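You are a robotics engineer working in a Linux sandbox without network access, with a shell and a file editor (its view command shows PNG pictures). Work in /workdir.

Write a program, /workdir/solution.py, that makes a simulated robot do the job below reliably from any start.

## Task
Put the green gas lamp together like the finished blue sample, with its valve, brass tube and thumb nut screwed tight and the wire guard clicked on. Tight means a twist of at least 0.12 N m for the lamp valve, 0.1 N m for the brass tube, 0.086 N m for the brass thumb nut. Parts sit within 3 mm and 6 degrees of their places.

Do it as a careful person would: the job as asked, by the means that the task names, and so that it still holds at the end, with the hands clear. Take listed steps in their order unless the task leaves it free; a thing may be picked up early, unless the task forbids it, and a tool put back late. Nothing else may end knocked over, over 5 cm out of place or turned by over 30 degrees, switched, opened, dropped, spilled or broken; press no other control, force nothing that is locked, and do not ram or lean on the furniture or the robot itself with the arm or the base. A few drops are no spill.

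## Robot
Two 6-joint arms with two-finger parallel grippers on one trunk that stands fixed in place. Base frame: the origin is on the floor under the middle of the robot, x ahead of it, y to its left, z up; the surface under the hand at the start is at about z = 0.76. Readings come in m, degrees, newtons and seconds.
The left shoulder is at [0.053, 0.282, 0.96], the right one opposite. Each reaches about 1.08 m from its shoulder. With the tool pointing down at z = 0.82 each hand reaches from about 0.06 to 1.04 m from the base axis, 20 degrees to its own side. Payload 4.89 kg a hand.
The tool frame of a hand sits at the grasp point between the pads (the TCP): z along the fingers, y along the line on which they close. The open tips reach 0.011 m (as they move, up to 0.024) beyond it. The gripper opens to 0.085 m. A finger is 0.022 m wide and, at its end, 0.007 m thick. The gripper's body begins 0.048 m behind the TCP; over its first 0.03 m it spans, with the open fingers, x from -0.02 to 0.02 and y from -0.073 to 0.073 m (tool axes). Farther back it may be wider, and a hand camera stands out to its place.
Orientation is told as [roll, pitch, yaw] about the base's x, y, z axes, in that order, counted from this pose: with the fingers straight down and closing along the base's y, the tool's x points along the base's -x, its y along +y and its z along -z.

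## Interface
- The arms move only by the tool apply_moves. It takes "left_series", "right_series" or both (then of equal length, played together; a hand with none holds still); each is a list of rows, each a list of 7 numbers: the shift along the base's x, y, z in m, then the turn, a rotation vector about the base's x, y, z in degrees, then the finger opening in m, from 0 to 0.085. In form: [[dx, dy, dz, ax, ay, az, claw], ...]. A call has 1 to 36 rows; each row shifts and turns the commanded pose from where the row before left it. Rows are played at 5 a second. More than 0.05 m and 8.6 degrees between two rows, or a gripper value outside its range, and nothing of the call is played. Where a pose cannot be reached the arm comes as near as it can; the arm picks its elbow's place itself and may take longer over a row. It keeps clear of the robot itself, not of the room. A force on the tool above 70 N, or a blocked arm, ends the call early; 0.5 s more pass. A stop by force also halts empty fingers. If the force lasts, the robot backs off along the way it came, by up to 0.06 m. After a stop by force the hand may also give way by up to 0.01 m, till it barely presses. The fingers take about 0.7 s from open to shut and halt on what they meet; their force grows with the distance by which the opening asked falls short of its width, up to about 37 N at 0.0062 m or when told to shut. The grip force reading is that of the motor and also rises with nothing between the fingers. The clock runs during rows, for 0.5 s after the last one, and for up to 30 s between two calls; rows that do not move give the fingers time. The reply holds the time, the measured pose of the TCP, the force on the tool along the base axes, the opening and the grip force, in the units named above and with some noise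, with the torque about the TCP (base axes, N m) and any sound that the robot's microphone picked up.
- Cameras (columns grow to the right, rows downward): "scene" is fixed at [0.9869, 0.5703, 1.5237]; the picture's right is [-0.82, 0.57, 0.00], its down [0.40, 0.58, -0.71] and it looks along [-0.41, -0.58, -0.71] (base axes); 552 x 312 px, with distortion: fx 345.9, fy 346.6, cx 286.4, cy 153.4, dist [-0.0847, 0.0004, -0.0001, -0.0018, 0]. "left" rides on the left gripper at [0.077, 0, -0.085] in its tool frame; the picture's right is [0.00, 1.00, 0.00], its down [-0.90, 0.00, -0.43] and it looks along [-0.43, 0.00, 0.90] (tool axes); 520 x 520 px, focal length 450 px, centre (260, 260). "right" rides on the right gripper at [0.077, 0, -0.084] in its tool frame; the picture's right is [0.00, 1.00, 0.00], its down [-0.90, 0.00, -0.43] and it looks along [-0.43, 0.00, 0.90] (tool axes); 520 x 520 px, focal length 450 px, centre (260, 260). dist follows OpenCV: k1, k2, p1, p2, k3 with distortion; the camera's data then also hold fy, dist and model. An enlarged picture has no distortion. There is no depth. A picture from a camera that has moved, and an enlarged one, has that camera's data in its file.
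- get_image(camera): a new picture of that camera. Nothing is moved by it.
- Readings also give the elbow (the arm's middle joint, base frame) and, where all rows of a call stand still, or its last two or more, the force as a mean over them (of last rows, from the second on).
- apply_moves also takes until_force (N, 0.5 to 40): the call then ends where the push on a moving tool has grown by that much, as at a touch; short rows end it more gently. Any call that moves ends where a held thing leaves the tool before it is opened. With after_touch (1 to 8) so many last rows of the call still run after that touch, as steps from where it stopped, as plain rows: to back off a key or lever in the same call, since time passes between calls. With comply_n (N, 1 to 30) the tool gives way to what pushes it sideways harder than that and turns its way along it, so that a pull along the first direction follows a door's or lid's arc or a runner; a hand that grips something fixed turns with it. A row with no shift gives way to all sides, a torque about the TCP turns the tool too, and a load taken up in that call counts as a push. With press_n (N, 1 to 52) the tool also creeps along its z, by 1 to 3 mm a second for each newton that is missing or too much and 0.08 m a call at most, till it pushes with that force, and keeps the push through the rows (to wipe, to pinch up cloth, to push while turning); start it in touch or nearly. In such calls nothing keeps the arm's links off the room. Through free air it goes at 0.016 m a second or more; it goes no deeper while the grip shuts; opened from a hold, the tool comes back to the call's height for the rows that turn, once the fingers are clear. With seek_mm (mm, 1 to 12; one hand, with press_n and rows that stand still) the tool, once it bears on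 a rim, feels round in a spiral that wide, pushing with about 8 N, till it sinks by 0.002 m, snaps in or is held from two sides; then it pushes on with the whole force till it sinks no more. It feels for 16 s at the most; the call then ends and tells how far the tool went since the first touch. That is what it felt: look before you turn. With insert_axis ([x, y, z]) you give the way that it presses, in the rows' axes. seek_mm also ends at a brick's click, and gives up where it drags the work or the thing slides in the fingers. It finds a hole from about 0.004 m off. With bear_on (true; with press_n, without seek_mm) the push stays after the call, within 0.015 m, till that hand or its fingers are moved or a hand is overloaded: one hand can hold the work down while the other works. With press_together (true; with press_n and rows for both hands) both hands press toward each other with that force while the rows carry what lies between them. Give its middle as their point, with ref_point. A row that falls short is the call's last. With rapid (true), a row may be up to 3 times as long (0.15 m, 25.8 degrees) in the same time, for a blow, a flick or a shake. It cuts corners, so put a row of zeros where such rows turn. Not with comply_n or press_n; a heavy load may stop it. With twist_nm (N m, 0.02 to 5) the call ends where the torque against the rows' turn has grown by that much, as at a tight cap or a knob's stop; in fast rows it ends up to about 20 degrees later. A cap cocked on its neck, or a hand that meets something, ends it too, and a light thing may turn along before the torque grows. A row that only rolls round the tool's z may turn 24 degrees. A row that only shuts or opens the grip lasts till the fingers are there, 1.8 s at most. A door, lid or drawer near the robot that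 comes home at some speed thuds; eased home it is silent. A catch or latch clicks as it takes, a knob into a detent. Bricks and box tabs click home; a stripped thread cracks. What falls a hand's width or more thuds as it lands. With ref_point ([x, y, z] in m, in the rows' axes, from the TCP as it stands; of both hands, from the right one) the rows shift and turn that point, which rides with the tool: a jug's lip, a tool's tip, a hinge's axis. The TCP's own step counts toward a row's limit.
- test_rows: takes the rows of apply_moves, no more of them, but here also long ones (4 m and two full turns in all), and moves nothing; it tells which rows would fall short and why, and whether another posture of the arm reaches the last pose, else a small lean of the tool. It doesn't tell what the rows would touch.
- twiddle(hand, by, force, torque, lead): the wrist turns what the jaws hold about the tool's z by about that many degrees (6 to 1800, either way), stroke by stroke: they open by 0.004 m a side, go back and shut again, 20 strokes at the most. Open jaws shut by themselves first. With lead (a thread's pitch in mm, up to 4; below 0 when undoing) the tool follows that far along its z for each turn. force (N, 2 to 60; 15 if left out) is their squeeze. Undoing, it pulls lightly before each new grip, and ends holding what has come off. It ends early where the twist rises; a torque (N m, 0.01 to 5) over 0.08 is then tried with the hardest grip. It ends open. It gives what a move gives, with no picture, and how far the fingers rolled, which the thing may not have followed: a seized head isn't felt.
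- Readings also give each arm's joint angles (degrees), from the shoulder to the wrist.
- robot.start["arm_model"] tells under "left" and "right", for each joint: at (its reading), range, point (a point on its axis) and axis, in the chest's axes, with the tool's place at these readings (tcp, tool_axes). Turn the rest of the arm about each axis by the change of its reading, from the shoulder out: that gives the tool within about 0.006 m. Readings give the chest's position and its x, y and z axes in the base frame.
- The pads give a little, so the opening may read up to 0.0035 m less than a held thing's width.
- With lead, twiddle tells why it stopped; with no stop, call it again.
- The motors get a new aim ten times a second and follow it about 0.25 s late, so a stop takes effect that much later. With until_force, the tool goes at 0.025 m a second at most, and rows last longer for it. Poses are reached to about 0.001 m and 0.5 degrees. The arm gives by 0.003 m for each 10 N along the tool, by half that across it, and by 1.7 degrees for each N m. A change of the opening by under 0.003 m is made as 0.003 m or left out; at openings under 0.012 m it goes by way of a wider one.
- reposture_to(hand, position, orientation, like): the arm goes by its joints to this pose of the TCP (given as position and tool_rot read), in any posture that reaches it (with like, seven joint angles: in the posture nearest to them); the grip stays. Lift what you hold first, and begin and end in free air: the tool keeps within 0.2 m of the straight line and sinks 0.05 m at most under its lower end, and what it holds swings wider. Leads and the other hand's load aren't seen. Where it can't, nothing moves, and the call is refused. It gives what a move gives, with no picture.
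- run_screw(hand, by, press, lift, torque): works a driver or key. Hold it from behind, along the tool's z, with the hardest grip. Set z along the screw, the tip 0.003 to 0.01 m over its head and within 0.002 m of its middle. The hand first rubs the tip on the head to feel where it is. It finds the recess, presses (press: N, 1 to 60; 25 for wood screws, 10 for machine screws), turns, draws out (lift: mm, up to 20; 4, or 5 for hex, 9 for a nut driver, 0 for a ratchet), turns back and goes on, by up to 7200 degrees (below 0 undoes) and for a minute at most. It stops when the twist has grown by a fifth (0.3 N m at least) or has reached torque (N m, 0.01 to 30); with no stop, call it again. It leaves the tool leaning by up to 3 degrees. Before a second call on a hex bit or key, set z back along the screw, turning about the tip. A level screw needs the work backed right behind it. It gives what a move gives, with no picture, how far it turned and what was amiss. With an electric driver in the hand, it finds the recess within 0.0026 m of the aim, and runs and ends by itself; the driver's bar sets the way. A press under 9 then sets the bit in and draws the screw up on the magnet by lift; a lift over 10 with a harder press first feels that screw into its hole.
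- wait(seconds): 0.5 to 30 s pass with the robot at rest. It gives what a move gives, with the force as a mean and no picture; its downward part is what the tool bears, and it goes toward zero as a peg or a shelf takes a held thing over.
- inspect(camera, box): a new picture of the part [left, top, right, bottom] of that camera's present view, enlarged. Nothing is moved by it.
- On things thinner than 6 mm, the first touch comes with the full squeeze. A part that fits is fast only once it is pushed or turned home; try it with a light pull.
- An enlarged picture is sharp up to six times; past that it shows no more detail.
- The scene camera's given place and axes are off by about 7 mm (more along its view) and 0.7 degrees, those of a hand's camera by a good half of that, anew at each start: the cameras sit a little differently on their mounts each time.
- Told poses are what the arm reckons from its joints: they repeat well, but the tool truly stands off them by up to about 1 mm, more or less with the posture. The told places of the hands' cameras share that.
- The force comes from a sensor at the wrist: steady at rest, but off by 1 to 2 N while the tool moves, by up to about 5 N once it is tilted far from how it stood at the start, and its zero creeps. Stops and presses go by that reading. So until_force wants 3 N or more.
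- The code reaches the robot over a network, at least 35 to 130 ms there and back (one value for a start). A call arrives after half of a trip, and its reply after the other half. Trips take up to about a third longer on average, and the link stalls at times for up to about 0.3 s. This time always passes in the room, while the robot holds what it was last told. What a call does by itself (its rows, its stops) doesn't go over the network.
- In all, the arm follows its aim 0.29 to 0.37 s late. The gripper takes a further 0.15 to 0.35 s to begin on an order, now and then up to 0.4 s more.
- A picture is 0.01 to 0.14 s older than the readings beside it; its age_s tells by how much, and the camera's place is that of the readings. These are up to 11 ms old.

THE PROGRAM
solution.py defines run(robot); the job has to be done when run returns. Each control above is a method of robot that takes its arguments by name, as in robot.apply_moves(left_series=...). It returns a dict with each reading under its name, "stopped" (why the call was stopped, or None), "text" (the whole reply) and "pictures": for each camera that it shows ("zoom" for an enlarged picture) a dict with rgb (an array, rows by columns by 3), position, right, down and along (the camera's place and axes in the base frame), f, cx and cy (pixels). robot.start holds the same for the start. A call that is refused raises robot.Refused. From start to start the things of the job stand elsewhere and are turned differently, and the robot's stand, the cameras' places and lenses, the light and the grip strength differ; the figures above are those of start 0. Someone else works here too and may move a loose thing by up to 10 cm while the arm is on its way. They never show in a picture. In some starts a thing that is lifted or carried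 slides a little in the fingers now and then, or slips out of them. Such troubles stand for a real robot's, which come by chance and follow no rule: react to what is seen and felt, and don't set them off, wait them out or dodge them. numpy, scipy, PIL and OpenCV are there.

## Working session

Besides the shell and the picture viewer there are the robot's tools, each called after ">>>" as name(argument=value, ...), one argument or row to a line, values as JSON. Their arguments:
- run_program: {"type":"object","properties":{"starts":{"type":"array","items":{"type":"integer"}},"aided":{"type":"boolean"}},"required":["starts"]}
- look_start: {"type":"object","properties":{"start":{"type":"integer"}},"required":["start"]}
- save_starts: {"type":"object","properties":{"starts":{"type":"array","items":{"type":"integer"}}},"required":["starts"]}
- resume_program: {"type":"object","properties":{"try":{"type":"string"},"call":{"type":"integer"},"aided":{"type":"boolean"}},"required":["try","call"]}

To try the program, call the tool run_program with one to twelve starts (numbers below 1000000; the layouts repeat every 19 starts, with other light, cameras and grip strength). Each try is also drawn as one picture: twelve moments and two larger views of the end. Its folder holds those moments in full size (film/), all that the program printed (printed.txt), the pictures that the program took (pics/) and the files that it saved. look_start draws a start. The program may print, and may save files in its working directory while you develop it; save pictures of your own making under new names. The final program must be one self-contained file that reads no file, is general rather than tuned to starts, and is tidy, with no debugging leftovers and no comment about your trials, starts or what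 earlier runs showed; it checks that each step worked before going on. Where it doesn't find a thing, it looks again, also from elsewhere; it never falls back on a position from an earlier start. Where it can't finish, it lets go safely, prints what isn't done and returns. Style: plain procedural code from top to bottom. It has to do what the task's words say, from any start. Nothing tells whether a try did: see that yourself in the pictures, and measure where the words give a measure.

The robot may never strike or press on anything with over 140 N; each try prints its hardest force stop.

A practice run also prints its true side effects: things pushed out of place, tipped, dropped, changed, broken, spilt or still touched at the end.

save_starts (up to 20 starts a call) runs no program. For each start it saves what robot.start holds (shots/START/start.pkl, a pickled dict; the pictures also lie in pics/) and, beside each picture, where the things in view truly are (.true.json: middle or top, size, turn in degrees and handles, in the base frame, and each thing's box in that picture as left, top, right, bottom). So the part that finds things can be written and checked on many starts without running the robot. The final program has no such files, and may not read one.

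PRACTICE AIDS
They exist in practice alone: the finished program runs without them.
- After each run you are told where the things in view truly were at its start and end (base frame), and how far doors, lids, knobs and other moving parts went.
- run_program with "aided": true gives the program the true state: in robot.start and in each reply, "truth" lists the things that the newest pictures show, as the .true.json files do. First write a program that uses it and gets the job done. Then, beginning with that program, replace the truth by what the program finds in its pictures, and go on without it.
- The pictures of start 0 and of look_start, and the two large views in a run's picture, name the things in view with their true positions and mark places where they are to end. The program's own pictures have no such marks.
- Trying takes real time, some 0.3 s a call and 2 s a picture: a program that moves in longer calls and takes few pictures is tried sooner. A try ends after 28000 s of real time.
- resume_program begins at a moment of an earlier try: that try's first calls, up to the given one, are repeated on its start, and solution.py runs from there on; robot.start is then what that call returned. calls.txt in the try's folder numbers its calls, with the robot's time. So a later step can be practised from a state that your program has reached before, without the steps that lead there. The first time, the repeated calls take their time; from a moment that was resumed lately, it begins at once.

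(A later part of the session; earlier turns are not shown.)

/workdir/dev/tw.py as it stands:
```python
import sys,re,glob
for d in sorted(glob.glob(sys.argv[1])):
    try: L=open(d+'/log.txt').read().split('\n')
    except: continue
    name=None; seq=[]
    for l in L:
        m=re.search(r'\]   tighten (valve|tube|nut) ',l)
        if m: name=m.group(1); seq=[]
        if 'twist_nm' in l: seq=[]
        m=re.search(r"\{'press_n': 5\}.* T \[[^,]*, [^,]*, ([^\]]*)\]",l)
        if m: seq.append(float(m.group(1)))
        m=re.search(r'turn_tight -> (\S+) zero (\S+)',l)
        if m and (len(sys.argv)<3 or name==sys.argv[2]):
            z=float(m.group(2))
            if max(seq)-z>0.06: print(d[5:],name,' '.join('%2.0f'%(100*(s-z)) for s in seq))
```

>>> run_program(
  starts=[102,115,118,119,121,122,123,124,125,126,127,128],
  aided=true,
)

```text
start 102: the program ran to its end; ended at 1424 s after 538 calls; force stops 0; side effects: none; picture: runs/059_start102/film.png
truly, at the start (base frame, m): green gas cartridge middle [0.835, -0.058, 0.811], turned -108.0 degrees; glass holder middle [0.676, 0.138, 0.767], turned -83.0 degrees; clay burner middle [0.752, -0.278, 0.77], turned 150.0 degrees; gas mantle middle [0.627, -0.355, 0.776], turned -125.0 degrees; lamp glass middle [0.665, 0.274, 0.799], turned 54.0 degrees; green lamp hood middle [0.831, 0.124, 0.771], turned 89.0 degrees; lamp valve middle [0.654, 0.03, 0.774], turned 64.0 degrees; brass tube middle [0.668, -0.079, 0.768], turned -5.0 degrees; wire guard middle [0.778, 0.273, 0.786], turned -118.0 degrees; brass thumb nut middle [0.647, -0.13, 0.766], turned -69.0 degrees; finished blue gas lamp middle [0.86, -0.29, 0.887], turned -90.0 degrees; dial middle [0.92, 0.32, 0.808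], turned to 0.0 degrees (shut 0.0, open 355.0)
truly, at the end (base frame, m): green gas cartridge middle [0.775, -0.006, 0.811], turned -108.0 degrees; glass holder middle [0.761, -0.002, 0.898], turned -33.0 degrees; clay burner middle [0.761, -0.001, 0.93], turned 106.0 degrees; gas mantle middle [0.761, -0.001, 0.946], turned -176.0 degrees; lamp glass middle [0.76, -0.002, 0.932], turned 113.0 degrees; green lamp hood middle [0.76, -0.002, 0.991], turned 164.0 degrees; brass tube middle [0.761, -0.001, 0.911], turned -177.0 degrees; wire guard middle [0.761, -0.002, 0.95], turned -121.0 degrees; brass thumb nut middle [0.761, -0.002, 1.008], turned -101.0 degrees
truly, parts that move: dial turns from 0 (shut) to 355 (open) degrees: 0 at the start, 0 to 0 on the way, 0 at the end
Setback: the right camera's pictures of the holder don't agree.
The lamp is put together.

start 115: the program ran to its end; ended at 1314 s after 528 calls; force stops 0; side effects: none; picture: runs/059_start115/film.png
truly, at the start (base frame, m): green gas cartridge middle [0.927, -0.041, 0.811], turned 11.0 degrees; glass holder middle [0.95, 0.222, 0.767], turned 66.0 degrees; clay burner middle [0.742, -0.208, 0.77], turned 72.0 degrees; gas mantle middle [0.737, -0.055, 0.776], turned -141.0 degrees; lamp glass middle [0.77, 0.211, 0.799], turned -23.0 degrees; green lamp hood middle [0.774, 0.088, 0.771], turned -176.0 degrees; lamp valve middle [0.78, -0.283, 0.774], turned 59.0 degrees; brass tube middle [0.715, 0.007, 0.768], turned 132.0 degrees; wire guard middle [0.746, 0.327, 0.786], turned 138.0 degrees; brass thumb nut middle [0.655, 0.021, 0.766], turned -6.0 degrees
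truly, at the end (base frame, m): green gas cartridge middle [0.728, -0.036, 0.811], turned 12.0 degrees; glass holder middle [0.731, -0.05, 0.898], turned 90.0 degrees; clay burner middle [0.73, -0.05, 0.93], turned 89.0 degrees; gas mantle middle [0.731, -0.051, 0.946], turned -151.0 degrees; lamp glass middle [0.731, -0.05, 0.932], turned 72.0 degrees; green lamp hood middle [0.731, -0.051, 0.991], turned -110.0 degrees; brass tube middle [0.731, -0.05, 0.911], turned -43.0 degrees; wire guard middle [0.731, -0.05, 0.95], turned 117.0 degrees; brass thumb nut middle [0.731, -0.05, 1.008], turned -81.0 degrees
truly, parts that move: dial turns from 0 (shut) to 355 (open) degrees: 0 at the start, 0 to 0 on the way, 0 at the end
The lamp is put together.

start 118: the program ran to its end; ended at 1302 s after 484 calls; force stops 0; side effects: none; picture: runs/059_start118/film.png
truly, at the start (base frame, m): green gas cartridge middle [0.848, -0.075, 0.811], turned 101.0 degrees; glass holder middle [0.659, 0.084, 0.767], turned 94.0 degrees; clay burner middle [0.693, -0.159, 0.77], turned 87.0 degrees; gas mantle middle [0.74, -0.314, 0.776], turned -141.0 degrees; lamp glass middle [0.702, 0.268, 0.799], turned 67.0 degrees; green lamp hood middle [0.814, 0.12, 0.771], turned -19.0 degrees; lamp valve middle [0.691, -0.248, 0.774], turned 45.0 degrees; brass tube middle [0.68, -0.332, 0.768], turned -101.0 degrees; wire guard middle [0.816, 0.257, 0.786], turned -38.0 degrees; brass thumb nut middle [0.676, -0.408, 0.766], turned -43.0 degrees; finished blue gas lamp middle [0.86, -0.29, 0.887], turned -90.0 degrees; pepper mill middle [1.02, -0.25, 0.85], turned 90.0 degrees
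truly, at the end (base frame, m): green gas cartridge middle [0.736, -0.008, 0.811], turned 40.0 degrees; glass holder middle [0.746, -0.019, 0.898], turned 127.0 degrees; clay burner middle [0.746, -0.02, 0.93], turned 158.0 degrees; gas mantle middle [0.746, -0.02, 0.946], turned -126.0 degrees; lamp glass middle [0.746, -0.02, 0.932], turned 122.0 degrees; green lamp hood middle [0.747, -0.02, 0.991], turned 51.0 degrees; lamp valve middle [0.74, -0.02, 0.878], turned -85.0 degrees; brass tube middle [0.746, -0.019, 0.911], turned -52.0 degrees; wire guard middle [0.746, -0.019, 0.95], turned 115.0 degrees; brass thumb nut middle [0.746, -0.019, 1.008], turned -60.0 degrees
truly, parts that move: dial turns from 0 (shut) to 355 (open) degrees: 0 at the start, 0 to 0 on the way, 0 at the end
Setback: the burner isn't between the fingers.
The lamp is put together.

start 119: the program ran to its end; ended at 1258 s after 479 calls; force stops 0; side effects: none; picture: runs/059_start119/film.png
truly, at the start (base frame, m): green gas cartridge middle [0.755, -0.02, 0.811], turned -90.0 degrees; glass holder middle [0.647, 0.115, 0.767], turned -92.0 degrees; clay burner middle [0.628, -0.325, 0.77], turned 167.0 degrees; gas mantle middle [0.627, -0.092, 0.776], turned 33.0 degrees; lamp glass middle [0.719, 0.254, 0.799], turned 81.0 degrees; green lamp hood middle [0.75, 0.149, 0.771], turned 1.0 degrees; lamp valve middle [0.631, 0.023, 0.774], turned 64.0 degrees; brass tube middle [0.757, -0.164, 0.768], turned 51.0 degrees; wire guard middle [0.873, 0.192, 0.786], turned 67.0 degrees; brass thumb nut middle [0.718, -0.24, 0.766], turned -71.0 degrees; dial middle [0.92, 0.32, 0.808], turned to 0.0 degrees (shut 0.0, open 355.0)
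truly, at the end (base frame, m): green gas cartridge middle [0.754, -0.021, 0.811], turned -90.0 degrees; glass holder middle [0.739, -0.021, 0.898], turned -104.0 degrees; clay burner middle [0.739, -0.021, 0.93], turned -175.0 degrees; gas mantle middle [0.739, -0.022, 0.946], turned 37.0 degrees; lamp glass middle [0.739, -0.021, 0.932], turned 131.0 degrees; green lamp hood middle [0.739, -0.021, 0.991], turned 72.0 degrees; lamp valve middle [0.745, -0.019, 0.878], turned 115.0 degrees; brass tube middle [0.739, -0.021, 0.911], turned 1.0 degrees; wire guard middle [0.739, -0.021, 0.95], turned 149.0 degrees; brass thumb nut middle [0.739, -0.021, 1.008], turned -123.0 degrees
truly, parts that move: dial turns from 0 (shut) to 355 (open) degrees: 0 at the start, 0 to 0 on the way, 0 at the end
The lamp is put together.

start 121: the program ran to its end; ended at 1286 s after 495 calls; force stops 0; side effects: none; picture: runs/059_start121/film.png
truly, at the start (base frame, m): green gas cartridge middle [0.835, -0.058, 0.811], turned -108.0 degrees; glass holder middle [0.676, 0.138, 0.767], turned -83.0 degrees; clay burner middle [0.752, -0.278, 0.77], turned 150.0 degrees; gas mantle middle [0.627, -0.355, 0.776], turned -125.0 degrees; lamp glass middle [0.665, 0.274, 0.799], turned 54.0 degrees; green lamp hood middle [0.831, 0.124, 0.771], turned 89.0 degrees; lamp valve middle [0.654, 0.03, 0.774], turned 64.0 degrees; brass tube middle [0.668, -0.079, 0.768], turned -5.0 degrees; wire guard middle [0.778, 0.273, 0.786], turned -118.0 degrees; brass thumb nut middle [0.647, -0.13, 0.766], turned -69.0 degrees; finished blue gas lamp middle [0.86, -0.29, 0.887], turned -90.0 degrees
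truly, at the end (base frame, m): green gas cartridge middle [0.762, 0.004, 0.811], turned -113.0 degrees; glass holder middle [0.749, 0.01, 0.898], turned -95.0 degrees; clay burner middle [0.749, 0.01, 0.93], turned 114.0 degrees; gas mantle middle [0.748, 0.011, 0.946], turned -165.0 degrees; lamp glass middle [0.749, 0.01, 0.932], turned 104.0 degrees; green lamp hood middle [0.748, 0.01, 0.991], turned 153.0 degrees; brass tube middle [0.749, 0.01, 0.911], turned -30.0 degrees; wire guard middle [0.749, 0.01, 0.95], turned -121.0 degrees; brass thumb nut middle [0.749, 0.01, 1.008], turned -105.0 degrees
truly, parts that move: dial turns from 0 (shut) to 355 (open) degrees: 0 at the start, 0 to 0 on the way, 0 at the end
The lamp is put together.

start 122: the program ran to its end; ended at 1249 s after 477 calls; force stops 0; side effects: none; picture: runs/059_start122/film.png
truly, at the start (base frame, m): green gas cartridge middle [0.81, -0.06, 0.811], turned 46.0 degrees; glass holder middle [0.698, 0.185, 0.767], turned 85.0 degrees; clay burner middle [0.65, -0.137, 0.77], turned -29.0 degrees; gas mantle middle [0.81, -0.22, 0.776], turned 69.0 degrees; lamp glass middle [0.819, 0.098, 0.799], turned 156.0 degrees; green lamp hood middle [0.957, 0.124, 0.771], turned 165.0 degrees; lamp valve middle [0.749, -0.238, 0.774], turned -47.0 degrees; brass tube middle [0.758, -0.329, 0.768], turned -78.0 degrees; wire guard middle [0.787, 0.219, 0.786], turned 88.0 degrees; brass thumb nut middle [0.712, -0.363, 0.766], turned 28.0 degrees
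truly, at the end (base frame, m): green gas cartridge middle [0.76, -0.01, 0.811], turned -43.0 degrees; glass holder middle [0.751, -0.02, 0.898], turned 129.0 degrees; clay burner middle [0.75, -0.021, 0.93], turned -25.0 degrees; gas mantle middle [0.75, -0.021, 0.946], turned 88.0 degrees; lamp glass middle [0.751, -0.021, 0.932], turned -114.0 degrees; green lamp hood middle [0.75, -0.021, 0.991], turned -118.0 degrees; lamp valve middle [0.745, -0.016, 0.878], turned -129.0 degrees; brass tube middle [0.75, -0.021, 0.911], turned -84.0 degrees; wire guard middle [0.751, -0.02, 0.95], turned -121.0 degrees; brass thumb nut middle [0.751, -0.02, 1.008], turned -3.0 degrees
truly, parts that move: dial turns from 0 (shut) to 355 (open) degrees: 0 at the start, 0 to 0 on the way, 0 at the end
The lamp is put together.

start 123: the program ran to its end; ended at 1372 s after 503 calls; force stops 0; side effects: none; picture: runs/059_start123/film.png
truly, at the start (base frame, m): green gas cartridge middle [0.868, 0.035, 0.811], turned 175.0 degrees; glass holder middle [0.782, 0.327, 0.767], turned -62.0 degrees; clay burner middle [0.864, -0.116, 0.77], turned 103.0 degrees; gas mantle middle [0.644, -0.178, 0.776], turned -162.0 degrees; lamp glass middle [0.68, 0.278, 0.799], turned 16.0 degrees; green lamp hood middle [0.847, 0.212, 0.771], turned -73.0 degrees; lamp valve middle [0.715, -0.258, 0.774], turned 136.0 degrees; brass tube middle [0.739, -0.156, 0.768], turned -117.0 degrees; wire guard middle [0.701, -0.052, 0.786], turned -134.0 degrees; brass thumb nut middle [0.686, -0.331, 0.766], turned -178.0 degrees; dial middle [0.92, 0.37, 0.808], turned to 0.0 degrees (shut 0.0, open 355.0); kitchen timer middle [0.92, 0.37, 0.777], turned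 -110.0 degrees
truly, at the end (base frame, m): green gas cartridge middle [0.749, 0.007, 0.811], turned 172.0 degrees; glass holder middle [0.751, 0.022, 0.898], turned -90.0 degrees; clay burner middle [0.751, 0.022, 0.93], turned 74.0 degrees; gas mantle middle [0.751, 0.022, 0.946], turned 154.0 degrees; lamp glass middle [0.751, 0.023, 0.932], turned 64.0 degrees; green lamp hood middle [0.751, 0.022, 0.991], turned -19.0 degrees; brass tube middle [0.751, 0.022, 0.911], turned -102.0 degrees; wire guard middle [0.751, 0.022, 0.95], turned 104.0 degrees; brass thumb nut middle [0.751, 0.022, 1.008], turned 161.0 degrees
truly, parts that move: dial turns from 0 (shut) to 355 (open) degrees: 0 at the start, 0 to 0 on the way, 0 at the end
Setback: the nipple doesn't show where it was.
The lamp is put together.

start 124: the program ran to its end; ended at 1351 s after 509 calls; force stops 0; side effects: none; picture: runs/059_start124/film.png
truly, at the start (base frame, m): green gas cartridge middle [0.785, -0.061, 0.811], turned 89.0 degrees; glass holder middle [0.61, 0.28, 0.767], turned 51.0 degrees; clay burner middle [0.695, -0.315, 0.77], turned -66.0 degrees; gas mantle middle [0.685, -0.197, 0.776], turned 121.0 degrees; lamp glass middle [0.826, 0.143, 0.799], turned -86.0 degrees; green lamp hood middle [0.799, 0.251, 0.771], turned 24.0 degrees; lamp valve middle [0.626, -0.065, 0.774], turned -142.0 degrees; brass tube middle [0.791, -0.177, 0.768], turned 89.0 degrees; wire guard middle [0.661, 0.109, 0.786], turned -104.0 degrees; brass thumb nut middle [0.719, -0.245, 0.766], turned 3.0 degrees; finished blue gas lamp middle [0.86, -0.29, 0.887], turned -90.0 degrees
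truly, at the end (base frame, m): green gas cartridge middle [0.736, -0.02, 0.811], turned 88.0 degrees; glass holder middle [0.751, -0.02, 0.898], turned 74.0 degrees; clay burner middle [0.751, -0.02, 0.93], turned -48.0 degrees; gas mantle middle [0.751, -0.021, 0.946], turned 154.0 degrees; lamp glass middle [0.751, -0.019, 0.932], turned -12.0 degrees; green lamp hood middle [0.751, -0.019, 0.991], turned 82.0 degrees; lamp valve middle [0.748, -0.026, 0.878], turned -26.0 degrees; brass tube middle [0.751, -0.02, 0.911], turned 1.0 degrees; wire guard middle [0.751, -0.02, 0.95], turned 133.0 degrees; brass thumb nut middle [0.751, -0.02, 1.008], turned -28.0 degrees
truly, parts that move: dial turns from 0 (shut) to 355 (open) degrees: 0 at the start, 0 to 0 on the way, 0 at the end
Setback: the left camera's pictures of the hood don't agree.
The lamp is put together.

start 125: the program ran to its end; ended at 1278 s after 482 calls; force stops 0; side effects: none; picture: runs/059_start125/film.png
truly, at the start (base frame, m): green gas cartridge middle [0.728, 0.03, 0.811], turned -1.0 degrees; glass holder middle [0.893, -0.027, 0.767], turned -27.0 degrees; clay burner middle [0.694, -0.226, 0.77], turned -53.0 degrees; gas mantle middle [0.741, -0.225, 0.776], turned 84.0 degrees; lamp glass middle [0.701, 0.309, 0.799], turned -167.0 degrees; green lamp hood middle [0.877, 0.137, 0.771], turned 40.0 degrees; lamp valve middle [0.776, -0.308, 0.774], turned 46.0 degrees; brass tube middle [0.694, -0.109, 0.768], turned -164.0 degrees; wire guard middle [0.833, 0.307, 0.786], turned -91.0 degrees; brass thumb nut middle [0.789, -0.215, 0.766], turned -135.0 degrees; finished blue gas lamp middle [0.91, -0.24, 0.887], turned -90.0 degrees; dial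 middle [0.97, 0.37, 0.808], turned to 0.0 degrees (shut 0.0, open 355.0)
truly, at the end (base frame, m): green gas cartridge middle [0.728, 0.03, 0.811], turned -4.0 degrees; glass holder middle [0.727, 0.016, 0.898], turned -37.0 degrees; clay burner middle [0.727, 0.015, 0.93], turned -33.0 degrees; gas mantle middle [0.727, 0.015, 0.946], turned 103.0 degrees; lamp glass middle [0.728, 0.016, 0.932], turned -137.0 degrees; green lamp hood middle [0.727, 0.015, 0.991], turned 94.0 degrees; lamp valve middle [0.722, 0.011, 0.878], turned -48.0 degrees; brass tube middle [0.727, 0.015, 0.911], turned -10.0 degrees; wire guard middle [0.727, 0.016, 0.95], turned -130.0 degrees; brass thumb nut middle [0.727, 0.016, 1.008], turned -161.0 degrees
truly, parts that move: dial turns from 0 (shut) to 355 (open) degrees: 0 at the start, 0 to 0 on the way, 0 at the end
The lamp is put together.

start 126: the program ran to its end; ended at 1233 s after 479 calls; force stops 0; side effects: none; picture: runs/059_start126/film.png
truly, at the start (base frame, m): green gas cartridge middle [0.715, -0.04, 0.811], turned 84.0 degrees; glass holder middle [0.662, 0.252, 0.767], turned 45.0 degrees; clay burner middle [0.654, -0.377, 0.77], turned 53.0 degrees; gas mantle middle [0.829, -0.048, 0.776], turned -119.0 degrees; lamp glass middle [0.84, 0.123, 0.799], turned 19.0 degrees; green lamp hood middle [0.672, 0.136, 0.771], turned -77.0 degrees; lamp valve middle [0.721, -0.299, 0.774], turned 145.0 degrees; brass tube middle [0.656, -0.191, 0.768], turned 126.0 degrees; wire guard middle [0.804, 0.263, 0.786], turned 60.0 degrees; brass thumb nut middle [0.721, -0.191, 0.766], turned -53.0 degrees; dial middle [0.92, 0.32, 0.808], turned to 0.0 degrees (shut 0.0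, open 355.0); kitchen timer middle [0.92, 0.32, 0.777], turned -110.0 degrees
truly, at the end (base frame, m): green gas cartridge middle [0.715, -0.04, 0.811], turned 84.0 degrees; glass holder middle [0.73, -0.041, 0.898], turned 18.0 degrees; clay burner middle [0.73, -0.042, 0.93], turned 87.0 degrees; gas mantle middle [0.73, -0.042, 0.946], turned -36.0 degrees; lamp glass middle [0.73, -0.042, 0.932], turned 82.0 degrees; green lamp hood middle [0.73, -0.042, 0.991], turned -20.0 degrees; brass tube middle [0.73, -0.042, 0.911], turned -13.0 degrees; wire guard middle [0.73, -0.041, 0.95], turned 179.0 degrees; brass thumb nut middle [0.73, -0.041, 1.008], turned -169.0 degrees
truly, parts that move: dial turns from 0 (shut) to 355 (open) degrees: 0 at the start, 0 to 0 on the way, 0 at the end
The lamp is put together.

start 127: the program ran to its end; ended at 1205 s after 456 calls; force stops 0; side effects: none; picture: runs/059_start127/film.png
truly, at the start (base frame, m): green gas cartridge middle [0.795, -0.004, 0.811], turned -82.0 degrees; glass holder middle [0.615, 0.111, 0.767], turned -109.0 degrees; clay burner middle [0.743, -0.152, 0.77], turned -50.0 degrees; gas mantle middle [0.679, -0.104, 0.776], turned 153.0 degrees; lamp glass middle [0.866, 0.142, 0.799], turned -79.0 degrees; green lamp hood middle [0.757, 0.168, 0.771], turned -86.0 degrees; lamp valve middle [0.674, -0.385, 0.774], turned -60.0 degrees; brass tube middle [0.652, 0.008, 0.768], turned -164.0 degrees; wire guard middle [0.658, 0.289, 0.786], turned -107.0 degrees; brass thumb nut middle [0.645, -0.158, 0.766], turned -163.0 degrees; finished blue gas lamp middle [0.86, -0.29, 0.887], turned -90.0 degrees; dial middle [0.92, 0.32, 0.808], turned to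 0.0 degrees (shut 0.0, open 355.0); pepper mill middle [1.02, -0.25, 0.85], turned 90.0 degrees; kitchen timer middle [0.92, 0.32, 0.777], turned -110.0 degrees
truly, at the end (base frame, m): green gas cartridge middle [0.775, 0.001, 0.811], turned -83.0 degrees; glass holder middle [0.761, -0.001, 0.898], turned -80.0 degrees; clay burner middle [0.761, -0.001, 0.93], turned -107.0 degrees; gas mantle middle [0.761, 0.0, 0.946], turned 86.0 degrees; lamp glass middle [0.761, 0.0, 0.932], turned -6.0 degrees; green lamp hood middle [0.761, -0.001, 0.991], turned -11.0 degrees; brass tube middle [0.76, -0.001, 0.911], turned -77.0 degrees; wire guard middle [0.761, -0.001, 0.95], turned 97.0 degrees; brass thumb nut middle [0.761, -0.001, 1.008], turned 162.0 degrees
truly, parts that move: dial turns from 0 (shut) to 355 (open) degrees: 0 at the start, 0 to 0 on the way, 0 at the end
The lamp is put together.

start 128: the program ran to its end; ended at 1309 s after 492 calls; force stops 0; side effects: none; picture: runs/059_start128/film.png
truly, at the start (base frame, m): green gas cartridge middle [0.667, 0.036, 0.811], turned 18.0 degrees; glass holder middle [0.905, 0.045, 0.767], turned 87.0 degrees; clay burner middle [0.682, -0.123, 0.77], turned -13.0 degrees; gas mantle middle [0.818, 0.042, 0.776], turned -116.0 degrees; lamp glass middle [0.675, 0.196, 0.799], turned -106.0 degrees; green lamp hood middle [0.838, 0.157, 0.771], turned -88.0 degrees; lamp valve middle [0.831, -0.06, 0.774], turned -37.0 degrees; brass tube middle [0.69, -0.216, 0.768], turned 76.0 degrees; wire guard middle [0.692, 0.31, 0.786], turned -166.0 degrees; brass thumb nut middle [0.659, -0.283, 0.766], turned 9.0 degrees; finished blue gas lamp middle [0.86, -0.24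, 0.887], turned -90.0 degrees; dial middle [0.92, 0.37, 0.808], turned to 0.0 degrees (shut 0.0, open 355.0); kitchen timer middle [0.92, 0.37, 0.777], turned -110.0 degrees
truly, at the end (base frame, m): green gas cartridge middle [0.667, 0.035, 0.811], turned 18.0 degrees; glass holder middle [0.672, 0.02, 0.898], turned 60.0 degrees; clay burner middle [0.672, 0.021, 0.93], turned -2.0 degrees; gas mantle middle [0.672, 0.021, 0.946], turned -122.0 degrees; lamp glass middle [0.673, 0.02, 0.932], turned -119.0 degrees; green lamp hood middle [0.672, 0.02, 0.991], turned -88.0 degrees; lamp valve middle [0.671, 0.015, 0.878], turned -5.0 degrees; brass tube middle [0.672, 0.021, 0.911], turned -3.0 degrees; wire guard middle [0.672, 0.02, 0.95], turned 13.0 degrees; brass thumb nut middle [0.672, 0.02, 1.008], turned -80.0 degrees
truly, parts that move: dial turns from 0 (shut) to 355 (open) degrees: 0 at the start, 0 to 0 on the way, 0 at the end
Setback: the guard has slipped out of the fingers.
The lamp is put together.
```

```bash
cd /workdir; grep -h FINAL runs/059_start*/log.txt | cut -c14-260; for r in 059_start102 059_start124 058_start115; do echo == $r; grep -B12 -A16 "don't agree" runs/$r/log.txt | grep -v "feel\|apply_moves" | cut -c1-210; done
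```

```text
FINAL holder [0 0 0] t0 | burner [ 0  1 32] t0 | mantle [ 0  1 48] t0 | glass [-1  0 34] t0 | hood [-1  0 93] t0 | valve(old) [ -4  -5 -20] t0 | tube [ 0  1 13] t0 | guard [ 0  0 52] t0 | nut [  0   0 110] t0
FINAL holder [0 0 0] t0 | burner [-1  0 32] t0 | mantle [ 0 -1 48] t0 | glass [ 0  0 34] t0 | hood [ 0 -1 93] t0 | valve [  1   6 -20] t0 | tube [ 0  0 13] t0 | guard [ 0  0 52] t0 | nut [  0   0 110] t0
FINAL holder [0 0 0] t0 | burner [ 0 -1 32] t0 | mantle [ 0 -1 48] t0 | glass [ 0 -1 34] t0 | hood [ 1 -1 93] t0 | valve [ -6  -1 -20] t0 | tube [ 0  0 13] t0 | guard [ 0  0 52] t0 | nut [  0   0 110] t0
FINAL holder [0 0 0] t0 | burner [ 0  0 32] t0 | mantle [ 0 -1 48] t0 | glass [ 0  0 34] t0 | hood [ 0  0 93] t0 | valve [  6   2 -20] t0 | tube [ 0  0 13] t0 | guard [ 0  0 52] t0 | nut [  0   0 110] t0
FINAL holder [0 0 0] t0 | burner [ 0  0 32] t0 | mantle [-1  1 48] t0 | glass [ 0  0 34] t0 | hood [-1  0 93] t0 | valve(old) [ -4  -5 -20] t0 | tube [ 0  0 13] t0 | guard [ 0  0 52] t0 | nut [  0   0 110] t0
FINAL holder [0 0 0] t0 | burner [-1 -1 32] t0 | mantle [-1 -1 48] t0 | glass [ 0 -1 34] t0 | hood [-1 -1 93] t0 | valve [ -6   4 -20] t0 | tube [-1 -1 13] t0 | guard [ 0  0 52] t0 | nut [  0   0 110] t0
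FINAL holder [0 0 0] t0 | burner [ 0  0 32] t0 | mantle [ 0  0 48] t0 | glass [ 0  1 34] t0 | hood [ 0  0 93] t0 | valve [ -4  -5 -20] t0 | tube [ 0  0 13] t0 | guard [ 0  0 52] t0 | nut [  0   0 110] t0
FINAL holder [0 0 0] t0 | burner [ 0  0 32] t0 | mantle [ 0 -1 48] t0 | glass [ 0  1 34] t0 | hood [ 0  1 93] t0 | valve [ -3  -6 -20] t0 | tube [ 0  0 13] t0 | guard [ 0  0 52] t0 | nut [  0   0 110] t0
FINAL holder [0 0 0] t0 | burner [ 0 -1 32] t0 | mantle [ 0 -1 48] t0 | glass [ 1  0 34] t0 | hood [ 0 -1 93] t0 | valve [ -5  -5 -20] t0 | tube [ 0 -1 13] t0 | guard [ 0  0 52] t0 | nut [  0   0 110] t0
FINAL holder [0 0 0] t0 | burner [ 0 -1 32] t0 | mantle [ 0 -1 48] t0 | glass [ 0 -1 34] t0 | hood [ 0 -1 93] t0 | valve [  2   6 -20] t0 | tube [ 0 -1 13] t0 | guard [ 0  0 52] t0 | nut [  0   0 110] t0
FINAL holder [0 0 0] t0 | burner [ 0  0 32] t0 | mantle [ 0  1 48] t0 | glass [ 0  1 34] t0 | hood [ 0  0 93] t0 | valve [ -5  -5 -20] t0 | tube [-1  0 13] t0 | guard [ 0  0 52] t0 | nut [  0   0 110] t0
FINAL holder [0 0 0] t0 | burner [ 0  1 32] t0 | mantle [ 0  1 48] t0 | glass [ 1  0 34] t0 | hood [ 0  0 93] t0 | valve [ -1  -5 -20] t0 | tube [ 0  1 13] t0 | guard [ 0  0 52] t0 | nut [  0   0 110] t0
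== 059_start102
[ 17   73.0]   touch_table -> right rise -0.20
[ 20   78.2]    o001 sighting holder  [0.6768 0.1359 0.7647] d [2.6 0.1 4.4] [ 0. -0.  0.] m 0.78 cpu 0.4 true [0.676, 0.138, 0.767] tilt 0
[ 23   85.2]    o002 sighting holder  [0.6766 0.1361 0.7616] d [-0.3  0.2  1.6] [-0. -0.  0.] m 0.85 cpu 0.4 true [0.676, 0.138, 0.767] tilt 0
[ 25   89.9]    o003 sighting holder  [0.6695 0.1245 0.7665] d [ -7.7 -12.    6.5] [-0. -0.  0.] m 0.03 cpu 0.4 true [0.718, 0.09, 0.767] tilt 0
[ 27   93.0]    o004 sighting holder  [0.6777 0.1358 0.7475] d [  0.5  -0.6 -12.5] [ 0.  0. -0.] m 0.03 cpu 0.4 true [0.718, 0.09, 0.767] tilt 0
[ 30  100.0]    o005 sighting holder  [0.6891 0.1508 0.7712] d [11.8 14.4 11.2] [-0. -0.  0.] m 0.02 cpu 0.4 true [0.718, 0.09, 0.767] tilt 0
[ 33  105.2]    o006 sighting holder  [0.6922 0.1422 0.7631] d [15.   5.8  3.1] [ 0. -0. -0.] m 0.03 cpu 0.4 true [0.718, 0.09, 0.767] tilt 0
[ 36  110.5]    o007 sighting holder  [0.6899 0.1386 0.772 ] d [12.7  2.2 12. ] [-0.  0.  0.] m 0.03 cpu 0.5 true [0.718, 0.09, 0.767] tilt 0
[ 39  115.2]    o008 sighting holder  [0.6909 0.1382 0.7686] d [13.7  1.8  8.6] [ 0.  0. -0.] m 0.03 cpu 0.4 true [0.718, 0.09, 0.767] tilt 0
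[ 41  120.1]    o009 sighting holder  [0.6729 0.1327 0.7506] d [-4.3 -3.7 -9.4] [ 0.  0. -0.] m 0.03 cpu 0.4 true [0.718, 0.09, 0.767] tilt 0
[ 44  127.4]    o010 sighting holder  [0.6894 0.1513 0.7643] d [12.1 14.9  4.3] [-0. -0. -0.] m 0.02 cpu 0.4 true [0.718, 0.09, 0.767] tilt 0
[ 44  127.4] PRINT Setback: the right camera's pictures of the holder don't agree.
[ 44  127.4]   empty_hands 
[ 54  150.4]   table [ 0.59   1.155 -0.645  0.4  ] sample [ 851 -291] | cartridge [825 -55] | hood [832 123] err 2 | valve [647  24] L err 9 | holder [719  89] err 1 | mantle [ 628 -360] err 5 | tube [664 -82] 
[ 62  206.4]   touch_table -> right rise -0.30
[ 65  211.4]    o011 sighting holder  [0.7179 0.0875 0.7649] d [-1.3 -1.8  4.7] [-0. -0.  0.] m 0.78 cpu 0.4 true [0.718, 0.09, 0.767] tilt 0
[ 68  218.9]    o012 sighting holder  [0.7176 0.0877 0.7614] d [-0.5  0.2  1.4] [-0. -0.  0.] m 0.84 cpu 0.4 true [0.718, 0.09, 0.767] tilt 0
[ 70  223.6]    o013 sighting holder  [0.7195 0.0909 0.7609] d [1.4 3.  0.9] [-0. -0.  0.] m 0.81 cpu 0.4 true [0.718, 0.09, 0.767] tilt 0
[ 72  227.0]    o014 sighting holder  [0.7166 0.0903 0.7609] d [-0.2 -0.2  0.9] [-0. -0.  0.] m 0.75 cpu 0.4 true [0.718, 0.09, 0.767] tilt 0
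[ 75  234.0]    o015 sighting holder  [0.7168 0.0906 0.7603] d [0.1 0.2 0.3] [-0. -0.  0.] m 0.79 cpu 0.4 true [0.718, 0.09, 0.767] tilt 0
[ 78  239.3]    o016 sighting holder  [0.7167 0.0906 0.7608] d [-0.1  0.1  0.8] [ 0. -0.  0.] m 0.79 cpu 0.4 true [0.718, 0.09, 0.767] tilt 0
[ 81  244.5]    o017 sighting holder  [0.7166 0.0907 0.76  ] d [-0.3  0.2  0. ] [ 0. -0.  0.] m 0.80 cpu 0.5 true [0.718, 0.09, 0.767] tilt 0
[ 84  249.1]    o018 sighting holder  [0.7168 0.0907 0.7597] d [-0.1  0.2 -0.3] [0. 0. 0.] m 0.76 cpu 0.4 true [0.718, 0.09, 0.767] tilt 0
[ 86  254.1]    o019 sighting holder  [0.7167 0.0903 0.7601] d [-0.2 -0.2  0.1] [ 0. -0.  0.] m 0.75 cpu 0.4 true [0.718, 0.09, 0.767] tilt 0
== 059_start124
[ 49  151.9]   touch_table -> left rise -0.20
[ 52  156.6]    o010 sighting hood  [0.7956 0.258  0.7638] d [-2.1 -3.6  3.8] [ 0. -0.  0.] m 0.86 cpu 0.3 true [0.799, 0.251, 0.771] tilt 0
[ 55  163.7]    o011 sighting hood  [0.7889 0.2718 0.7535] d [-6.8 13.8 -6.5] [-0.  0.  0.] m 0.08 cpu 0.3 true [0.759, 0.211, 0.771] tilt 0
[ 57  168.4]    o012 sighting hood  [0.7842 0.2783 0.7592] d [-11.5  20.3  -0.8] [-0.  0. -0.] m 0.06 cpu 0.3 true [0.759, 0.211, 0.771] tilt 0
[ 59  171.8]    o013 sighting hood  [0.792  0.2729 0.7666] d [-3.7 14.9  6.6] [ 0. -0.  0.] m 0.03 cpu 0.3 true [0.759, 0.211, 0.771] tilt 0
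[ 62  178.8]    o014 sighting hood  [0.7899 0.2538 0.7475] d [ -5.8  -4.2 -12.5] [-0.  0.  0.] m 0.09 cpu 0.3 true [0.759, 0.211, 0.771] tilt 0
[ 65  184.1]    o015 sighting hood  [0.7895 0.2737 0.754 ] d [-6.2 15.7 -6. ] [-0. -0.  0.] m 0.08 cpu 0.3 true [0.759, 0.211, 0.771] tilt 0
[ 68  188.6]    o016 sighting hood  [0.7854 0.2686 0.7711] d [-10.4  10.7  11.1] [0. 0. 0.] m 0.06 cpu 0.3 true [0.759, 0.211, 0.771] tilt 0
[ 70  193.6]    o017 sighting hood  [0.785  0.2459 0.7783] d [-10.7 -12.1  18.3] [0. 0. 0.] m 0.05 cpu 0.4 true [0.759, 0.211, 0.771] tilt 0
[ 73  200.6]    o018 sighting hood  [0.7852 0.2487 0.7737] d [-10.5  -9.2  13.7] [-0. -0. -0.] m 0.06 cpu 0.3 true [0.759, 0.211, 0.771] tilt 0
[ 73  200.6] PRINT Setback: the left camera's pictures of the hood don't agree.
[ 73  200.6]   empty_hands 
[ 83  224.2]   table [ 0.59   1.155 -0.665  0.41 ] sample [ 845 -289] | cartridge [800 -61] | hood [757 222] err 11 | valve [631 -62] L err 6 | holder [607 289] err 10 | mantle [ 685 -196] err 1 | nut [ 718 -24
[ 91  281.0]   touch_table -> left rise -0.30
[ 94  285.4]    o019 sighting hood  [0.7555 0.2188 0.7637] d [-1.6 -3.1  3.7] [ 0. -0.  0.] m 0.84 cpu 0.3 true [0.759, 0.211, 0.771] tilt 0
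[ 97  292.4]    o020 sighting hood  [0.7554 0.2178 0.7609] d [-0.2 -1.   0.9] [ 0. -0. -0.] m 0.88 cpu 0.3 true [0.759, 0.211, 0.771] tilt 0
[100  299.3]    o021 sighting hood  [0.7534 0.2091 0.7604] d [-2.4 -7.6  0.4] [0. 0. 0.] m 0.86 cpu 0.3 true [0.759, 0.211, 0.771] tilt 0
[102  302.4]    o022 sighting hood  [0.7589 0.2118 0.7608] d [-0.1  0.2  0.8] [0. 0. 0.] m 0.92 cpu 0.3 true [0.759, 0.211, 0.771] tilt 0
[105  309.5]    o023 sighting hood  [0.7591 0.2117 0.7602] d [0.2 0.  0.2] [ 0. -0. -0.] m 0.89 cpu 0.3 true [0.759, 0.211, 0.771] tilt 0
[108  314.8]    o024 sighting hood  [0.7588 0.2117 0.7599] d [-0.   0.1 -0.1] [-0. -0. -0.] m 0.97 cpu 0.3 true [0.759, 0.211, 0.771] tilt 0
[111  320.0]    o025 sighting hood  [0.7589 0.2118 0.7601] d [0.1 0.2 0.1] [ 0. -0. -0.] m 0.92 cpu 0.4 true [0.759, 0.211, 0.771] tilt 0
[114  324.8]    o026 sighting hood  [0.7588 0.2115 0.7601] d [-0.1 -0.2  0.1] [-0. -0. -0.] m 0.91 cpu 0.3 true [0.759, 0.211, 0.771] tilt 0
[116  329.7]    o027 sighting hood  [0.759  0.2116 0.7608] d [ 0.2 -0.   0.8] [-0.  0.  0.] m 0.90 cpu 0.3 true [0.759, 0.211, 0.771] tilt 0
== 058_start115
[ 52  153.7]   touch_table -> left rise -0.60
[ 55  157.8]    o011 sighting hood  [0.7741 0.09   0.7611] d [ 0.5 -1.   1.2] [0. 0. 0.] m 0.88 cpu 0.3 true [0.774, 0.088, 0.771] tilt 0
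[ 58  164.5]    o012 sighting hood  [0.7752 0.0744 0.7479] d [  1.  -15.5 -12.1] [-0.  0.  0.] m 0.09 cpu 0.3 true [0.711, 0.119, 0.771] tilt 0
[ 60  169.1]    o013 sighting hood  [0.7705 0.0861 0.7456] d [ -3.7  -3.8 -14.4] [ 0. -0. -0.] m 0.09 cpu 0.3 true [0.711, 0.119, 0.771] tilt 0
[ 62  172.1]    o014 sighting hood  [0.7695 0.0775 0.7537] d [ -4.6 -12.5  -6.3] [ 0.  0. -0.] m 0.05 cpu 0.3 true [0.711, 0.119, 0.771] tilt 0
[ 65  178.9]    o015 sighting hood  [0.7716 0.0749 0.7584] d [ -2.5 -15.   -1.6] [0. 0. 0.] m 0.04 cpu 0.3 true [0.711, 0.119, 0.771] tilt 0
[ 68  183.8]    o016 sighting hood  [0.7771 0.0743 0.7466] d [  3.  -15.7 -13.4] [-0.  0.  0.] m 0.08 cpu 0.3 true [0.711, 0.119, 0.771] tilt 0
[ 71  188.8]    o017 sighting hood  [0.7709 0.0756 0.7486] d [ -3.2 -14.4 -11.4] [ 0. -0.  0.] m 0.09 cpu 0.4 true [0.711, 0.119, 0.771] tilt 0
[ 74  193.2]    o018 sighting hood  [0.7735 0.0784 0.746 ] d [ -0.7 -11.6 -14. ] [ 0. -0.  0.] m 0.08 cpu 0.3 true [0.711, 0.119, 0.771] tilt 0
[ 76  198.0]    o019 sighting hood  [0.7752 0.0742 0.7535] d [  1.  -15.8  -6.5] [-0. -0. -0.] m 0.07 cpu 0.3 true [0.711, 0.119, 0.771] tilt 0
[ 79  204.8]    o020 sighting hood  [0.7733 0.0721 0.7565] d [ -0.9 -17.9  -3.5] [-0. -0.  0.] m 0.07 cpu 0.3 true [0.711, 0.119, 0.771] tilt 0
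[ 79  204.8] PRINT Setback: the left camera's pictures of the hood don't agree.
[ 79  204.8]   empty_hands 
[ 89  227.2]   table [ 0.635  1.155 -0.66   0.45 ] sample [ 895 -240] | cartridge [929 -54] | hood [711 121] err 2 | valve [ 775 -287] L err 7 | holder [950 224] err 2 | mantle [736 -55] err 1 | tube [716   6] 
[ 97  283.1]   touch_table -> left rise -0.60
[100  287.1]    o021 sighting hood  [0.7113 0.1212 0.7612] d [ 0.3 -0.3  1.3] [0. 0. 0.] m 0.89 cpu 0.3 true [0.711, 0.119, 0.771] tilt 0
[103  293.9]    o022 sighting hood  [0.7118 0.1206 0.76  ] d [ 0.4 -0.6  0. ] [ 0.  0. -0.] m 0.89 cpu 0.3 true [0.711, 0.119, 0.771] tilt 0
[105  298.5]    o023 sighting hood  [0.7103 0.1203 0.7599] d [-2.   0.4 -0.1] [-0.  0.  0.] m 0.91 cpu 0.3 true [0.711, 0.119, 0.771] tilt 0
[107  301.7]    o024 sighting hood  [0.7112 0.119  0.7601] d [0.1 0.1 0.1] [-0. -0.  0.] m 0.92 cpu 0.3 true [0.711, 0.119, 0.771] tilt 0
[110  308.5]    o025 sighting hood  [0.7114 0.1188 0.76  ] d [ 0.3 -0.2 -0. ] [-0.  0.  0.] m 0.93 cpu 0.3 true [0.711, 0.119, 0.771] tilt 0
[113  313.5]    o026 sighting hood  [0.7115 0.1188 0.7589] d [ 0.4 -0.2 -1.1] [-0.  0. -0.] m 0.95 cpu 0.3 true [0.711, 0.119, 0.771] tilt 0
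[116  319.2]    o027 sighting hood  [0.7111 0.1194 0.7602] d [0.1 0.4 0.2] [-0.  0.  0.] m 0.94 cpu 0.4 true [0.711, 0.119, 0.771] tilt 0
[119  323.7]    o028 sighting hood  [0.7114 0.1188 0.7599] d [ 0.3 -0.2 -0.1] [-0.  0. -0.] m 0.91 cpu 0.3 true [0.711, 0.119, 0.771] tilt 0
[121  328.5]    o029 sighting hood  [0.7114 0.119  0.7601] d [0.3 0.1 0.1] [0. 0. 0.] m 0.91 cpu 0.3 true [0.711, 0.119, 0.771] tilt 0
```

```bash
cd /workdir && for s in 118 122; do echo == $s; grep -E "tighten|turn_tight|cartridge \[.*lean|rock" runs/059_start$s/log.txt | cut -c1-200; done; python3 dev/tw.py '059_start*' | cut -c1-170 | head -60
```

```text
== 118
[ 88  236.3]   pick right cartridge [ 0.863 -0.072  0.76 ] tilt 0 head 72 lean 0
[140  386.6]   tighten valve cartridge 100.0 valve -115.0
[155  413.6]   turn_tight -> 0.032 zero -0.005 proud 4.5
[180  499.1]   turn_tight -> 0.172 zero 0.002 proud 0.8
[183  502.6]   tighten -> cartridge 43.0 valve -74.0
[236  630.4]   tighten tube cartridge 43.0 valve -74.0 holder 138.0 tube -133.0
[266  723.7]   turn_tight -> 0.155 zero -0.012 proud 0.9
[269  727.1]   tighten -> cartridge 43.0 valve -81.0 holder 131.0 tube -48.0
[425 1116.1]   tighten nut cartridge 43.0 valve -81.0 holder 131.0 tube -48.0 burner 163.0 mantle -121.0 glass 127.0 guard 120.0 hood 56.0 nut -8.0
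[474 1269.5]   turn_tight -> 0.147 zero -0.020 proud 0.0
[477 1273.2]   tighten -> cartridge 40.0 valve -85.0 holder 127.0 tube -52.0 burner 158.0 mantle -126.0 glass 122.0 guard 115.0 hood 51.0 nut -60.0
== 122
[ 88  237.7]   pick right cartridge [ 0.82  -0.069  0.76 ] tilt 0 head 16 lean 0
[137  373.0]   tighten valve cartridge 46.0 valve -130.0
[167  460.0]   turn_tight -> 0.038 zero -0.002 proud 0.9
[183  503.8]   turn_tight -> 0.313 zero 0.003 proud 0.0
[186  507.3]   tighten -> cartridge -43.0 valve -129.0
[238  634.8]   tighten tube cartridge -43.0 valve -129.0 holder 130.0 tube -172.0
[267  725.6]   turn_tight -> 0.200 zero -0.003 proud 0.9
[270  729.2]   tighten -> cartridge -43.0 valve -129.0 holder 130.0 tube -84.0
[418 1066.6]   tighten nut cartridge -43.0 valve -129.0 holder 129.0 tube -84.0 burner -24.0 mantle 89.0 glass -114.0 guard -121.0 hood -121.0 nut 47.0
[467 1217.5]   turn_tight -> 0.168 zero -0.018 proud 0.0
[470 1221.0]   tighten -> cartridge -43.0 valve -129.0 holder 129.0 tube -84.0 burner -25.0 mantle 88.0 glass -114.0 guard -121.0 hood -118.0 nut -3.0
```

```bash
cd /workdir && cat dev/tw.py; awk '/tighten valve/{f=1} f{print} /tighten ->/{if(f)exit}' runs/059_start122/log.txt | cut -c1-220; echo; awk '/tighten valve/{f=1} f{print} /tighten ->/{if(f)exit}' runs/059_start118/log.txt | cut -c1-220
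```

```text
import sys,re,glob
for d in sorted(glob.glob(sys.argv[1])):
    try: L=open(d+'/log.txt').read().split('\n')
    except: continue
    name=None; seq=[]
    for l in L:
        m=re.search(r'\]   tighten (valve|tube|nut) ',l)
        if m: name=m.group(1); seq=[]
        if 'twist_nm' in l: seq=[]
        m=re.search(r"\{'press_n': 5\}.* T \[[^,]*, [^,]*, ([^\]]*)\]",l)
        if m: seq.append(float(m.group(1)))
        m=re.search(r'turn_tight -> (\S+) zero (\S+)',l)
        if m and (len(sys.argv)<3 or name==sys.argv[2]):
            z=float(m.group(2))
            if max(seq)-z>0.06: print(d[5:],name,' '.join('%2.0f'%(100*(s-z)) for s in seq))
[137  373.0]   tighten valve cartridge 46.0 valve -130.0
[139  377.4]    o033 measure neck  [ 0.75   -0.0199  0.8598] d [-0.4 -0.4 -0.7] [ 0. -0.  0.] m 0.68 0.34 0.32 cpu 0.3 
[141  382.9]     feel False left [-0.41 -0.24 -0.4 ]
[146  390.1]      apply_moves r {'twist_nm': 0.06} [0.7501, -0.0201, 0.9097] yaw -80.0 F [-0.5, 0.0, -2.7] T [-0.02, -0.06, 0.02] w 0.0316 
[151  408.7]      apply_moves r {'twist_nm': 0.06} [0.7502, -0.02, 0.9099] yaw -79.9 F [-2.4, -1.9, -0.5] T [-0.02, -0.01, 0.0] w 0.0316 
[156  428.9]      apply_moves r {'twist_nm': 0.06} [0.7499, -0.0198, 0.9088] yaw -80.0 F [0.0, 0.1, -0.4] T [-0.02, -0.01, 0.03] w 0.032 
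[161  448.2]      apply_moves r {'twist_nm': 0.06} [0.7499, -0.0198, 0.9088] yaw 172.2 F [0.6, 0.6, 0.1] T [-0.12, 0.02, 0.01] w 0.0312 stopped in row 3 (right hand): the torque grew by the amount asked; the commanded po
[162  449.6]      apply_moves r {'press_n': 5} [0.7499, -0.0198, 0.9088] yaw 168.7 F [-0.7, -0.8, 4.3] T [0.04, 0.01, 0.03] w 0.0312 
[163  451.3]      apply_moves r {'press_n': 5} [0.7499, -0.0198, 0.9088] yaw 164.8 F [-1.0, -0.2, 5.1] T [-0.1, 0.0, 0.03] w 0.0312 
[164  453.1]      apply_moves r {'press_n': 5} [0.7499, -0.0198, 0.9087] yaw 160.8 F [-0.5, 0.2, 4.8] T [-0.19, 0.08, 0.02] w 0.0312 
[165  454.9]      apply_moves r {'press_n': 5} [0.7499, -0.0198, 0.9087] yaw 156.7 F [-1.0, -0.2, 5.7] T [-0.09, 0.04, 0.04] w 0.0312 
[166  456.6]      apply_moves r {'press_n': 5} [0.7499, -0.0198, 0.9087] yaw 152.9 F [-0.7, -0.2, 5.1] T [-0.1, 0.07, 0.05] w 0.0312 
[167  458.4]      apply_moves r {'press_n': 1} [0.7499, -0.0198, 0.9087] yaw 152.9 F [0.1, 0.3, 1.7] T [-0.1, 0.04, 0.03] w 0.0312 
[167  460.0]   turn_tight -> 0.038 zero -0.002 proud 0.9
[172  465.7]      apply_moves r {'twist_nm': 0.08} [0.7499, -0.0202, 0.9063] yaw 46.0 F [-0.9, 0.1, -1.4] T [-0.1, -0.04, 0.04] w 0.0316 
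[173  475.0]      apply_moves r {'twist_nm': 0.08} [0.7506, -0.0198, 0.9062] yaw -44.0 F [0.1, 1.1, -4.0] T [-0.15, 0.01, 0.03] w 0.0316 
[174  483.0]      apply_moves r {'twist_nm': 0.08} [0.7502, -0.0195, 0.9062] yaw -79.7 F [-0.2, 0.1, -3.3] T [-0.07, -0.05, 0.04] w 0.0316 
[179  495.9]      apply_moves r {'twist_nm': 0.08} [0.7496, -0.0193, 0.9072] yaw 179.5 F [-1.3, 0.9, -0.2] T [-0.02, 0.0, -0.17] w 0.0316 stopped in row 3 (right hand): the torque grew by the amount asked; the commanded 
[180  496.9]      apply_moves r {'press_n': 5} [0.7495, -0.0193, 0.9071] yaw 176.4 F [-1.8, 0.9, 4.8] T [-0.22, -0.02, 0.2] w 0.0316 
[181  498.6]      apply_moves r {'press_n': 5} [0.7495, -0.0193, 0.9071] yaw 172.4 F [-1.3, 0.4, 4.9] T [-0.13, 0.06, 0.22] w 0.0316 
[182  500.4]      apply_moves r {'press_n': 5} [0.7495, -0.0193, 0.9071] yaw 168.8 F [-0.4, 0.3, 5.5] T [-0.15, 0.19, 0.53] w 0.0316 
[183  502.2]      apply_moves r {'press_n': 1} [0.7495, -0.0193, 0.9071] yaw 168.5 F [0.8, 0.8, 0.1] T [-0.15, 0.1, 0.31] w 0.0316 
[183  503.8]   turn_tight -> 0.313 zero 0.003 proud 0.0
[186  507.3]    o034 shows_at neck True [ 0.7498 -0.0192  0.8565] d [-0.2  0.6  0.5] [ 0. -0.  0.] m 0.70 0.70 0.42 0.40 cpu 0.3 
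[186  507.3]   tighten -> cartridge -43.0 valve -129.0

[140  386.6]   tighten valve cartridge 100.0 valve -115.0
[142  390.9]    o034 measure neck  [ 0.7482 -0.02    0.8602] d [-1.3  0.2 -0.3] [-0. -0. -0.] m 0.68 0.35 0.33 cpu 0.2 
[144  396.1]     feel False left [-0.08  0.23 -0.2 ]
[149  402.2]      apply_moves r {'twist_nm': 0.06} [0.748, -0.0197, 0.9114] yaw 174.6 F [1.3, 1.8, 0.2] T [-0.11, 0.12, -0.03] w 0.0319 stopped in row 3 (right hand): the torque grew by the amount asked; the commanded po
[150  403.4]      apply_moves r {'press_n': 5} [0.748, -0.0196, 0.9113] yaw 171.1 F [0.2, 0.1, 3.9] T [-0.02, 0.14, 0.03] w 0.0319 
[151  405.1]      apply_moves r {'press_n': 5} [0.748, -0.0196, 0.9113] yaw 166.9 F [-0.1, 0.1, 4.0] T [-0.03, 0.08, 0.04] w 0.0319 
[152  406.9]      apply_moves r {'press_n': 5} [0.748, -0.0195, 0.9113] yaw 163.0 F [0.5, -0.1, 4.4] T [0.02, 0.18, 0.01] w 0.0319 
[153  408.6]      apply_moves r {'press_n': 5} [0.748, -0.0195, 0.9113] yaw 159.0 F [0.3, 0.1, 5.6] T [-0.06, 0.22, 0.0] w 0.0319 
[154  410.3]      apply_moves r {'press_n': 5} [0.748, -0.0194, 0.9113] yaw 154.9 F [0.0, 0.1, 5.7] T [-0.05, 0.2, 0.02] w 0.0319 
[155  412.1]      apply_moves r {'press_n': 1} [0.748, -0.0194, 0.9113] yaw 154.9 F [1.1, 0.2, 2.4] T [-0.02, 0.18, 0.0] w 0.0319 
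[155  413.6]   turn_tight -> 0.032 zero -0.005 proud 4.5
[160  418.9]      apply_moves r {'twist_nm': 0.08} [0.7481, -0.0206, 0.9097] yaw -79.7 F [1.3, 0.6, -6.3] T [-0.05, 0.14, -0.01] w 0.0316 
[165  435.6]      apply_moves r {'twist_nm': 0.08} [0.7482, -0.0201, 0.9111] yaw -80.4 F [1.1, 0.0, 3.0] T [0.02, 0.19, 0.01] w 0.0316 
[170  454.1]      apply_moves r {'twist_nm': 0.08} [0.7482, -0.02, 0.9097] yaw -79.9 F [1.2, 2.4, 3.5] T [-0.04, 0.19, 0.01] w 0.0316 
[175  472.7]      apply_moves r {'twist_nm': 0.08} [0.7481, -0.0202, 0.9085] yaw 45.6 F [1.7, 0.1, 0.1] T [-0.03, 0.23, 0.02] w 0.0319 
[176  484.2]      apply_moves r {'twist_nm': 0.08} [0.7481, -0.0202, 0.9082] yaw -42.8 F [1.0, 0.0, 0.5] T [0.01, 0.16, -0.11] w 0.0319 stopped in row 36 (right hand): the torque grew by the amount asked; the commanded p
[177  492.4]      apply_moves r {'press_n': 5} [0.7482, -0.0199, 0.9079] yaw -46.2 F [0.6, 0.1, 3.8] T [-0.1, 0.2, 0.13] w 0.0319 
[178  494.1]      apply_moves r {'press_n': 5} [0.7481, -0.0199, 0.9079] yaw -50.2 F [0.7, -0.2, 4.0] T [-0.04, 0.21, 0.18] w 0.0319 
[179  495.9]      apply_moves r {'press_n': 5} [0.7481, -0.0199, 0.9079] yaw -54.0 F [0.4, -0.6, 5.6] T [0.01, 0.24, 0.21] w 0.0319 
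[180  497.6]      apply_moves r {'press_n': 1} [0.7481, -0.0199, 0.9079] yaw -54.0 F [1.5, 0.1, 0.5] T [-0.01, 0.18, 0.2] w 0.0319 
[180  499.1]   turn_tight -> 0.172 zero 0.002 proud 0.8
[183  502.6]    o035 shows_at neck True [ 0.7481 -0.0196  0.8569] d [-0.1  0.5  0.9] [-0. -0. -0.] m 0.76 0.76 0.77 0.46 cpu 0.3 
[183  502.6]   tighten -> cartridge 43.0 valve -74.0
```

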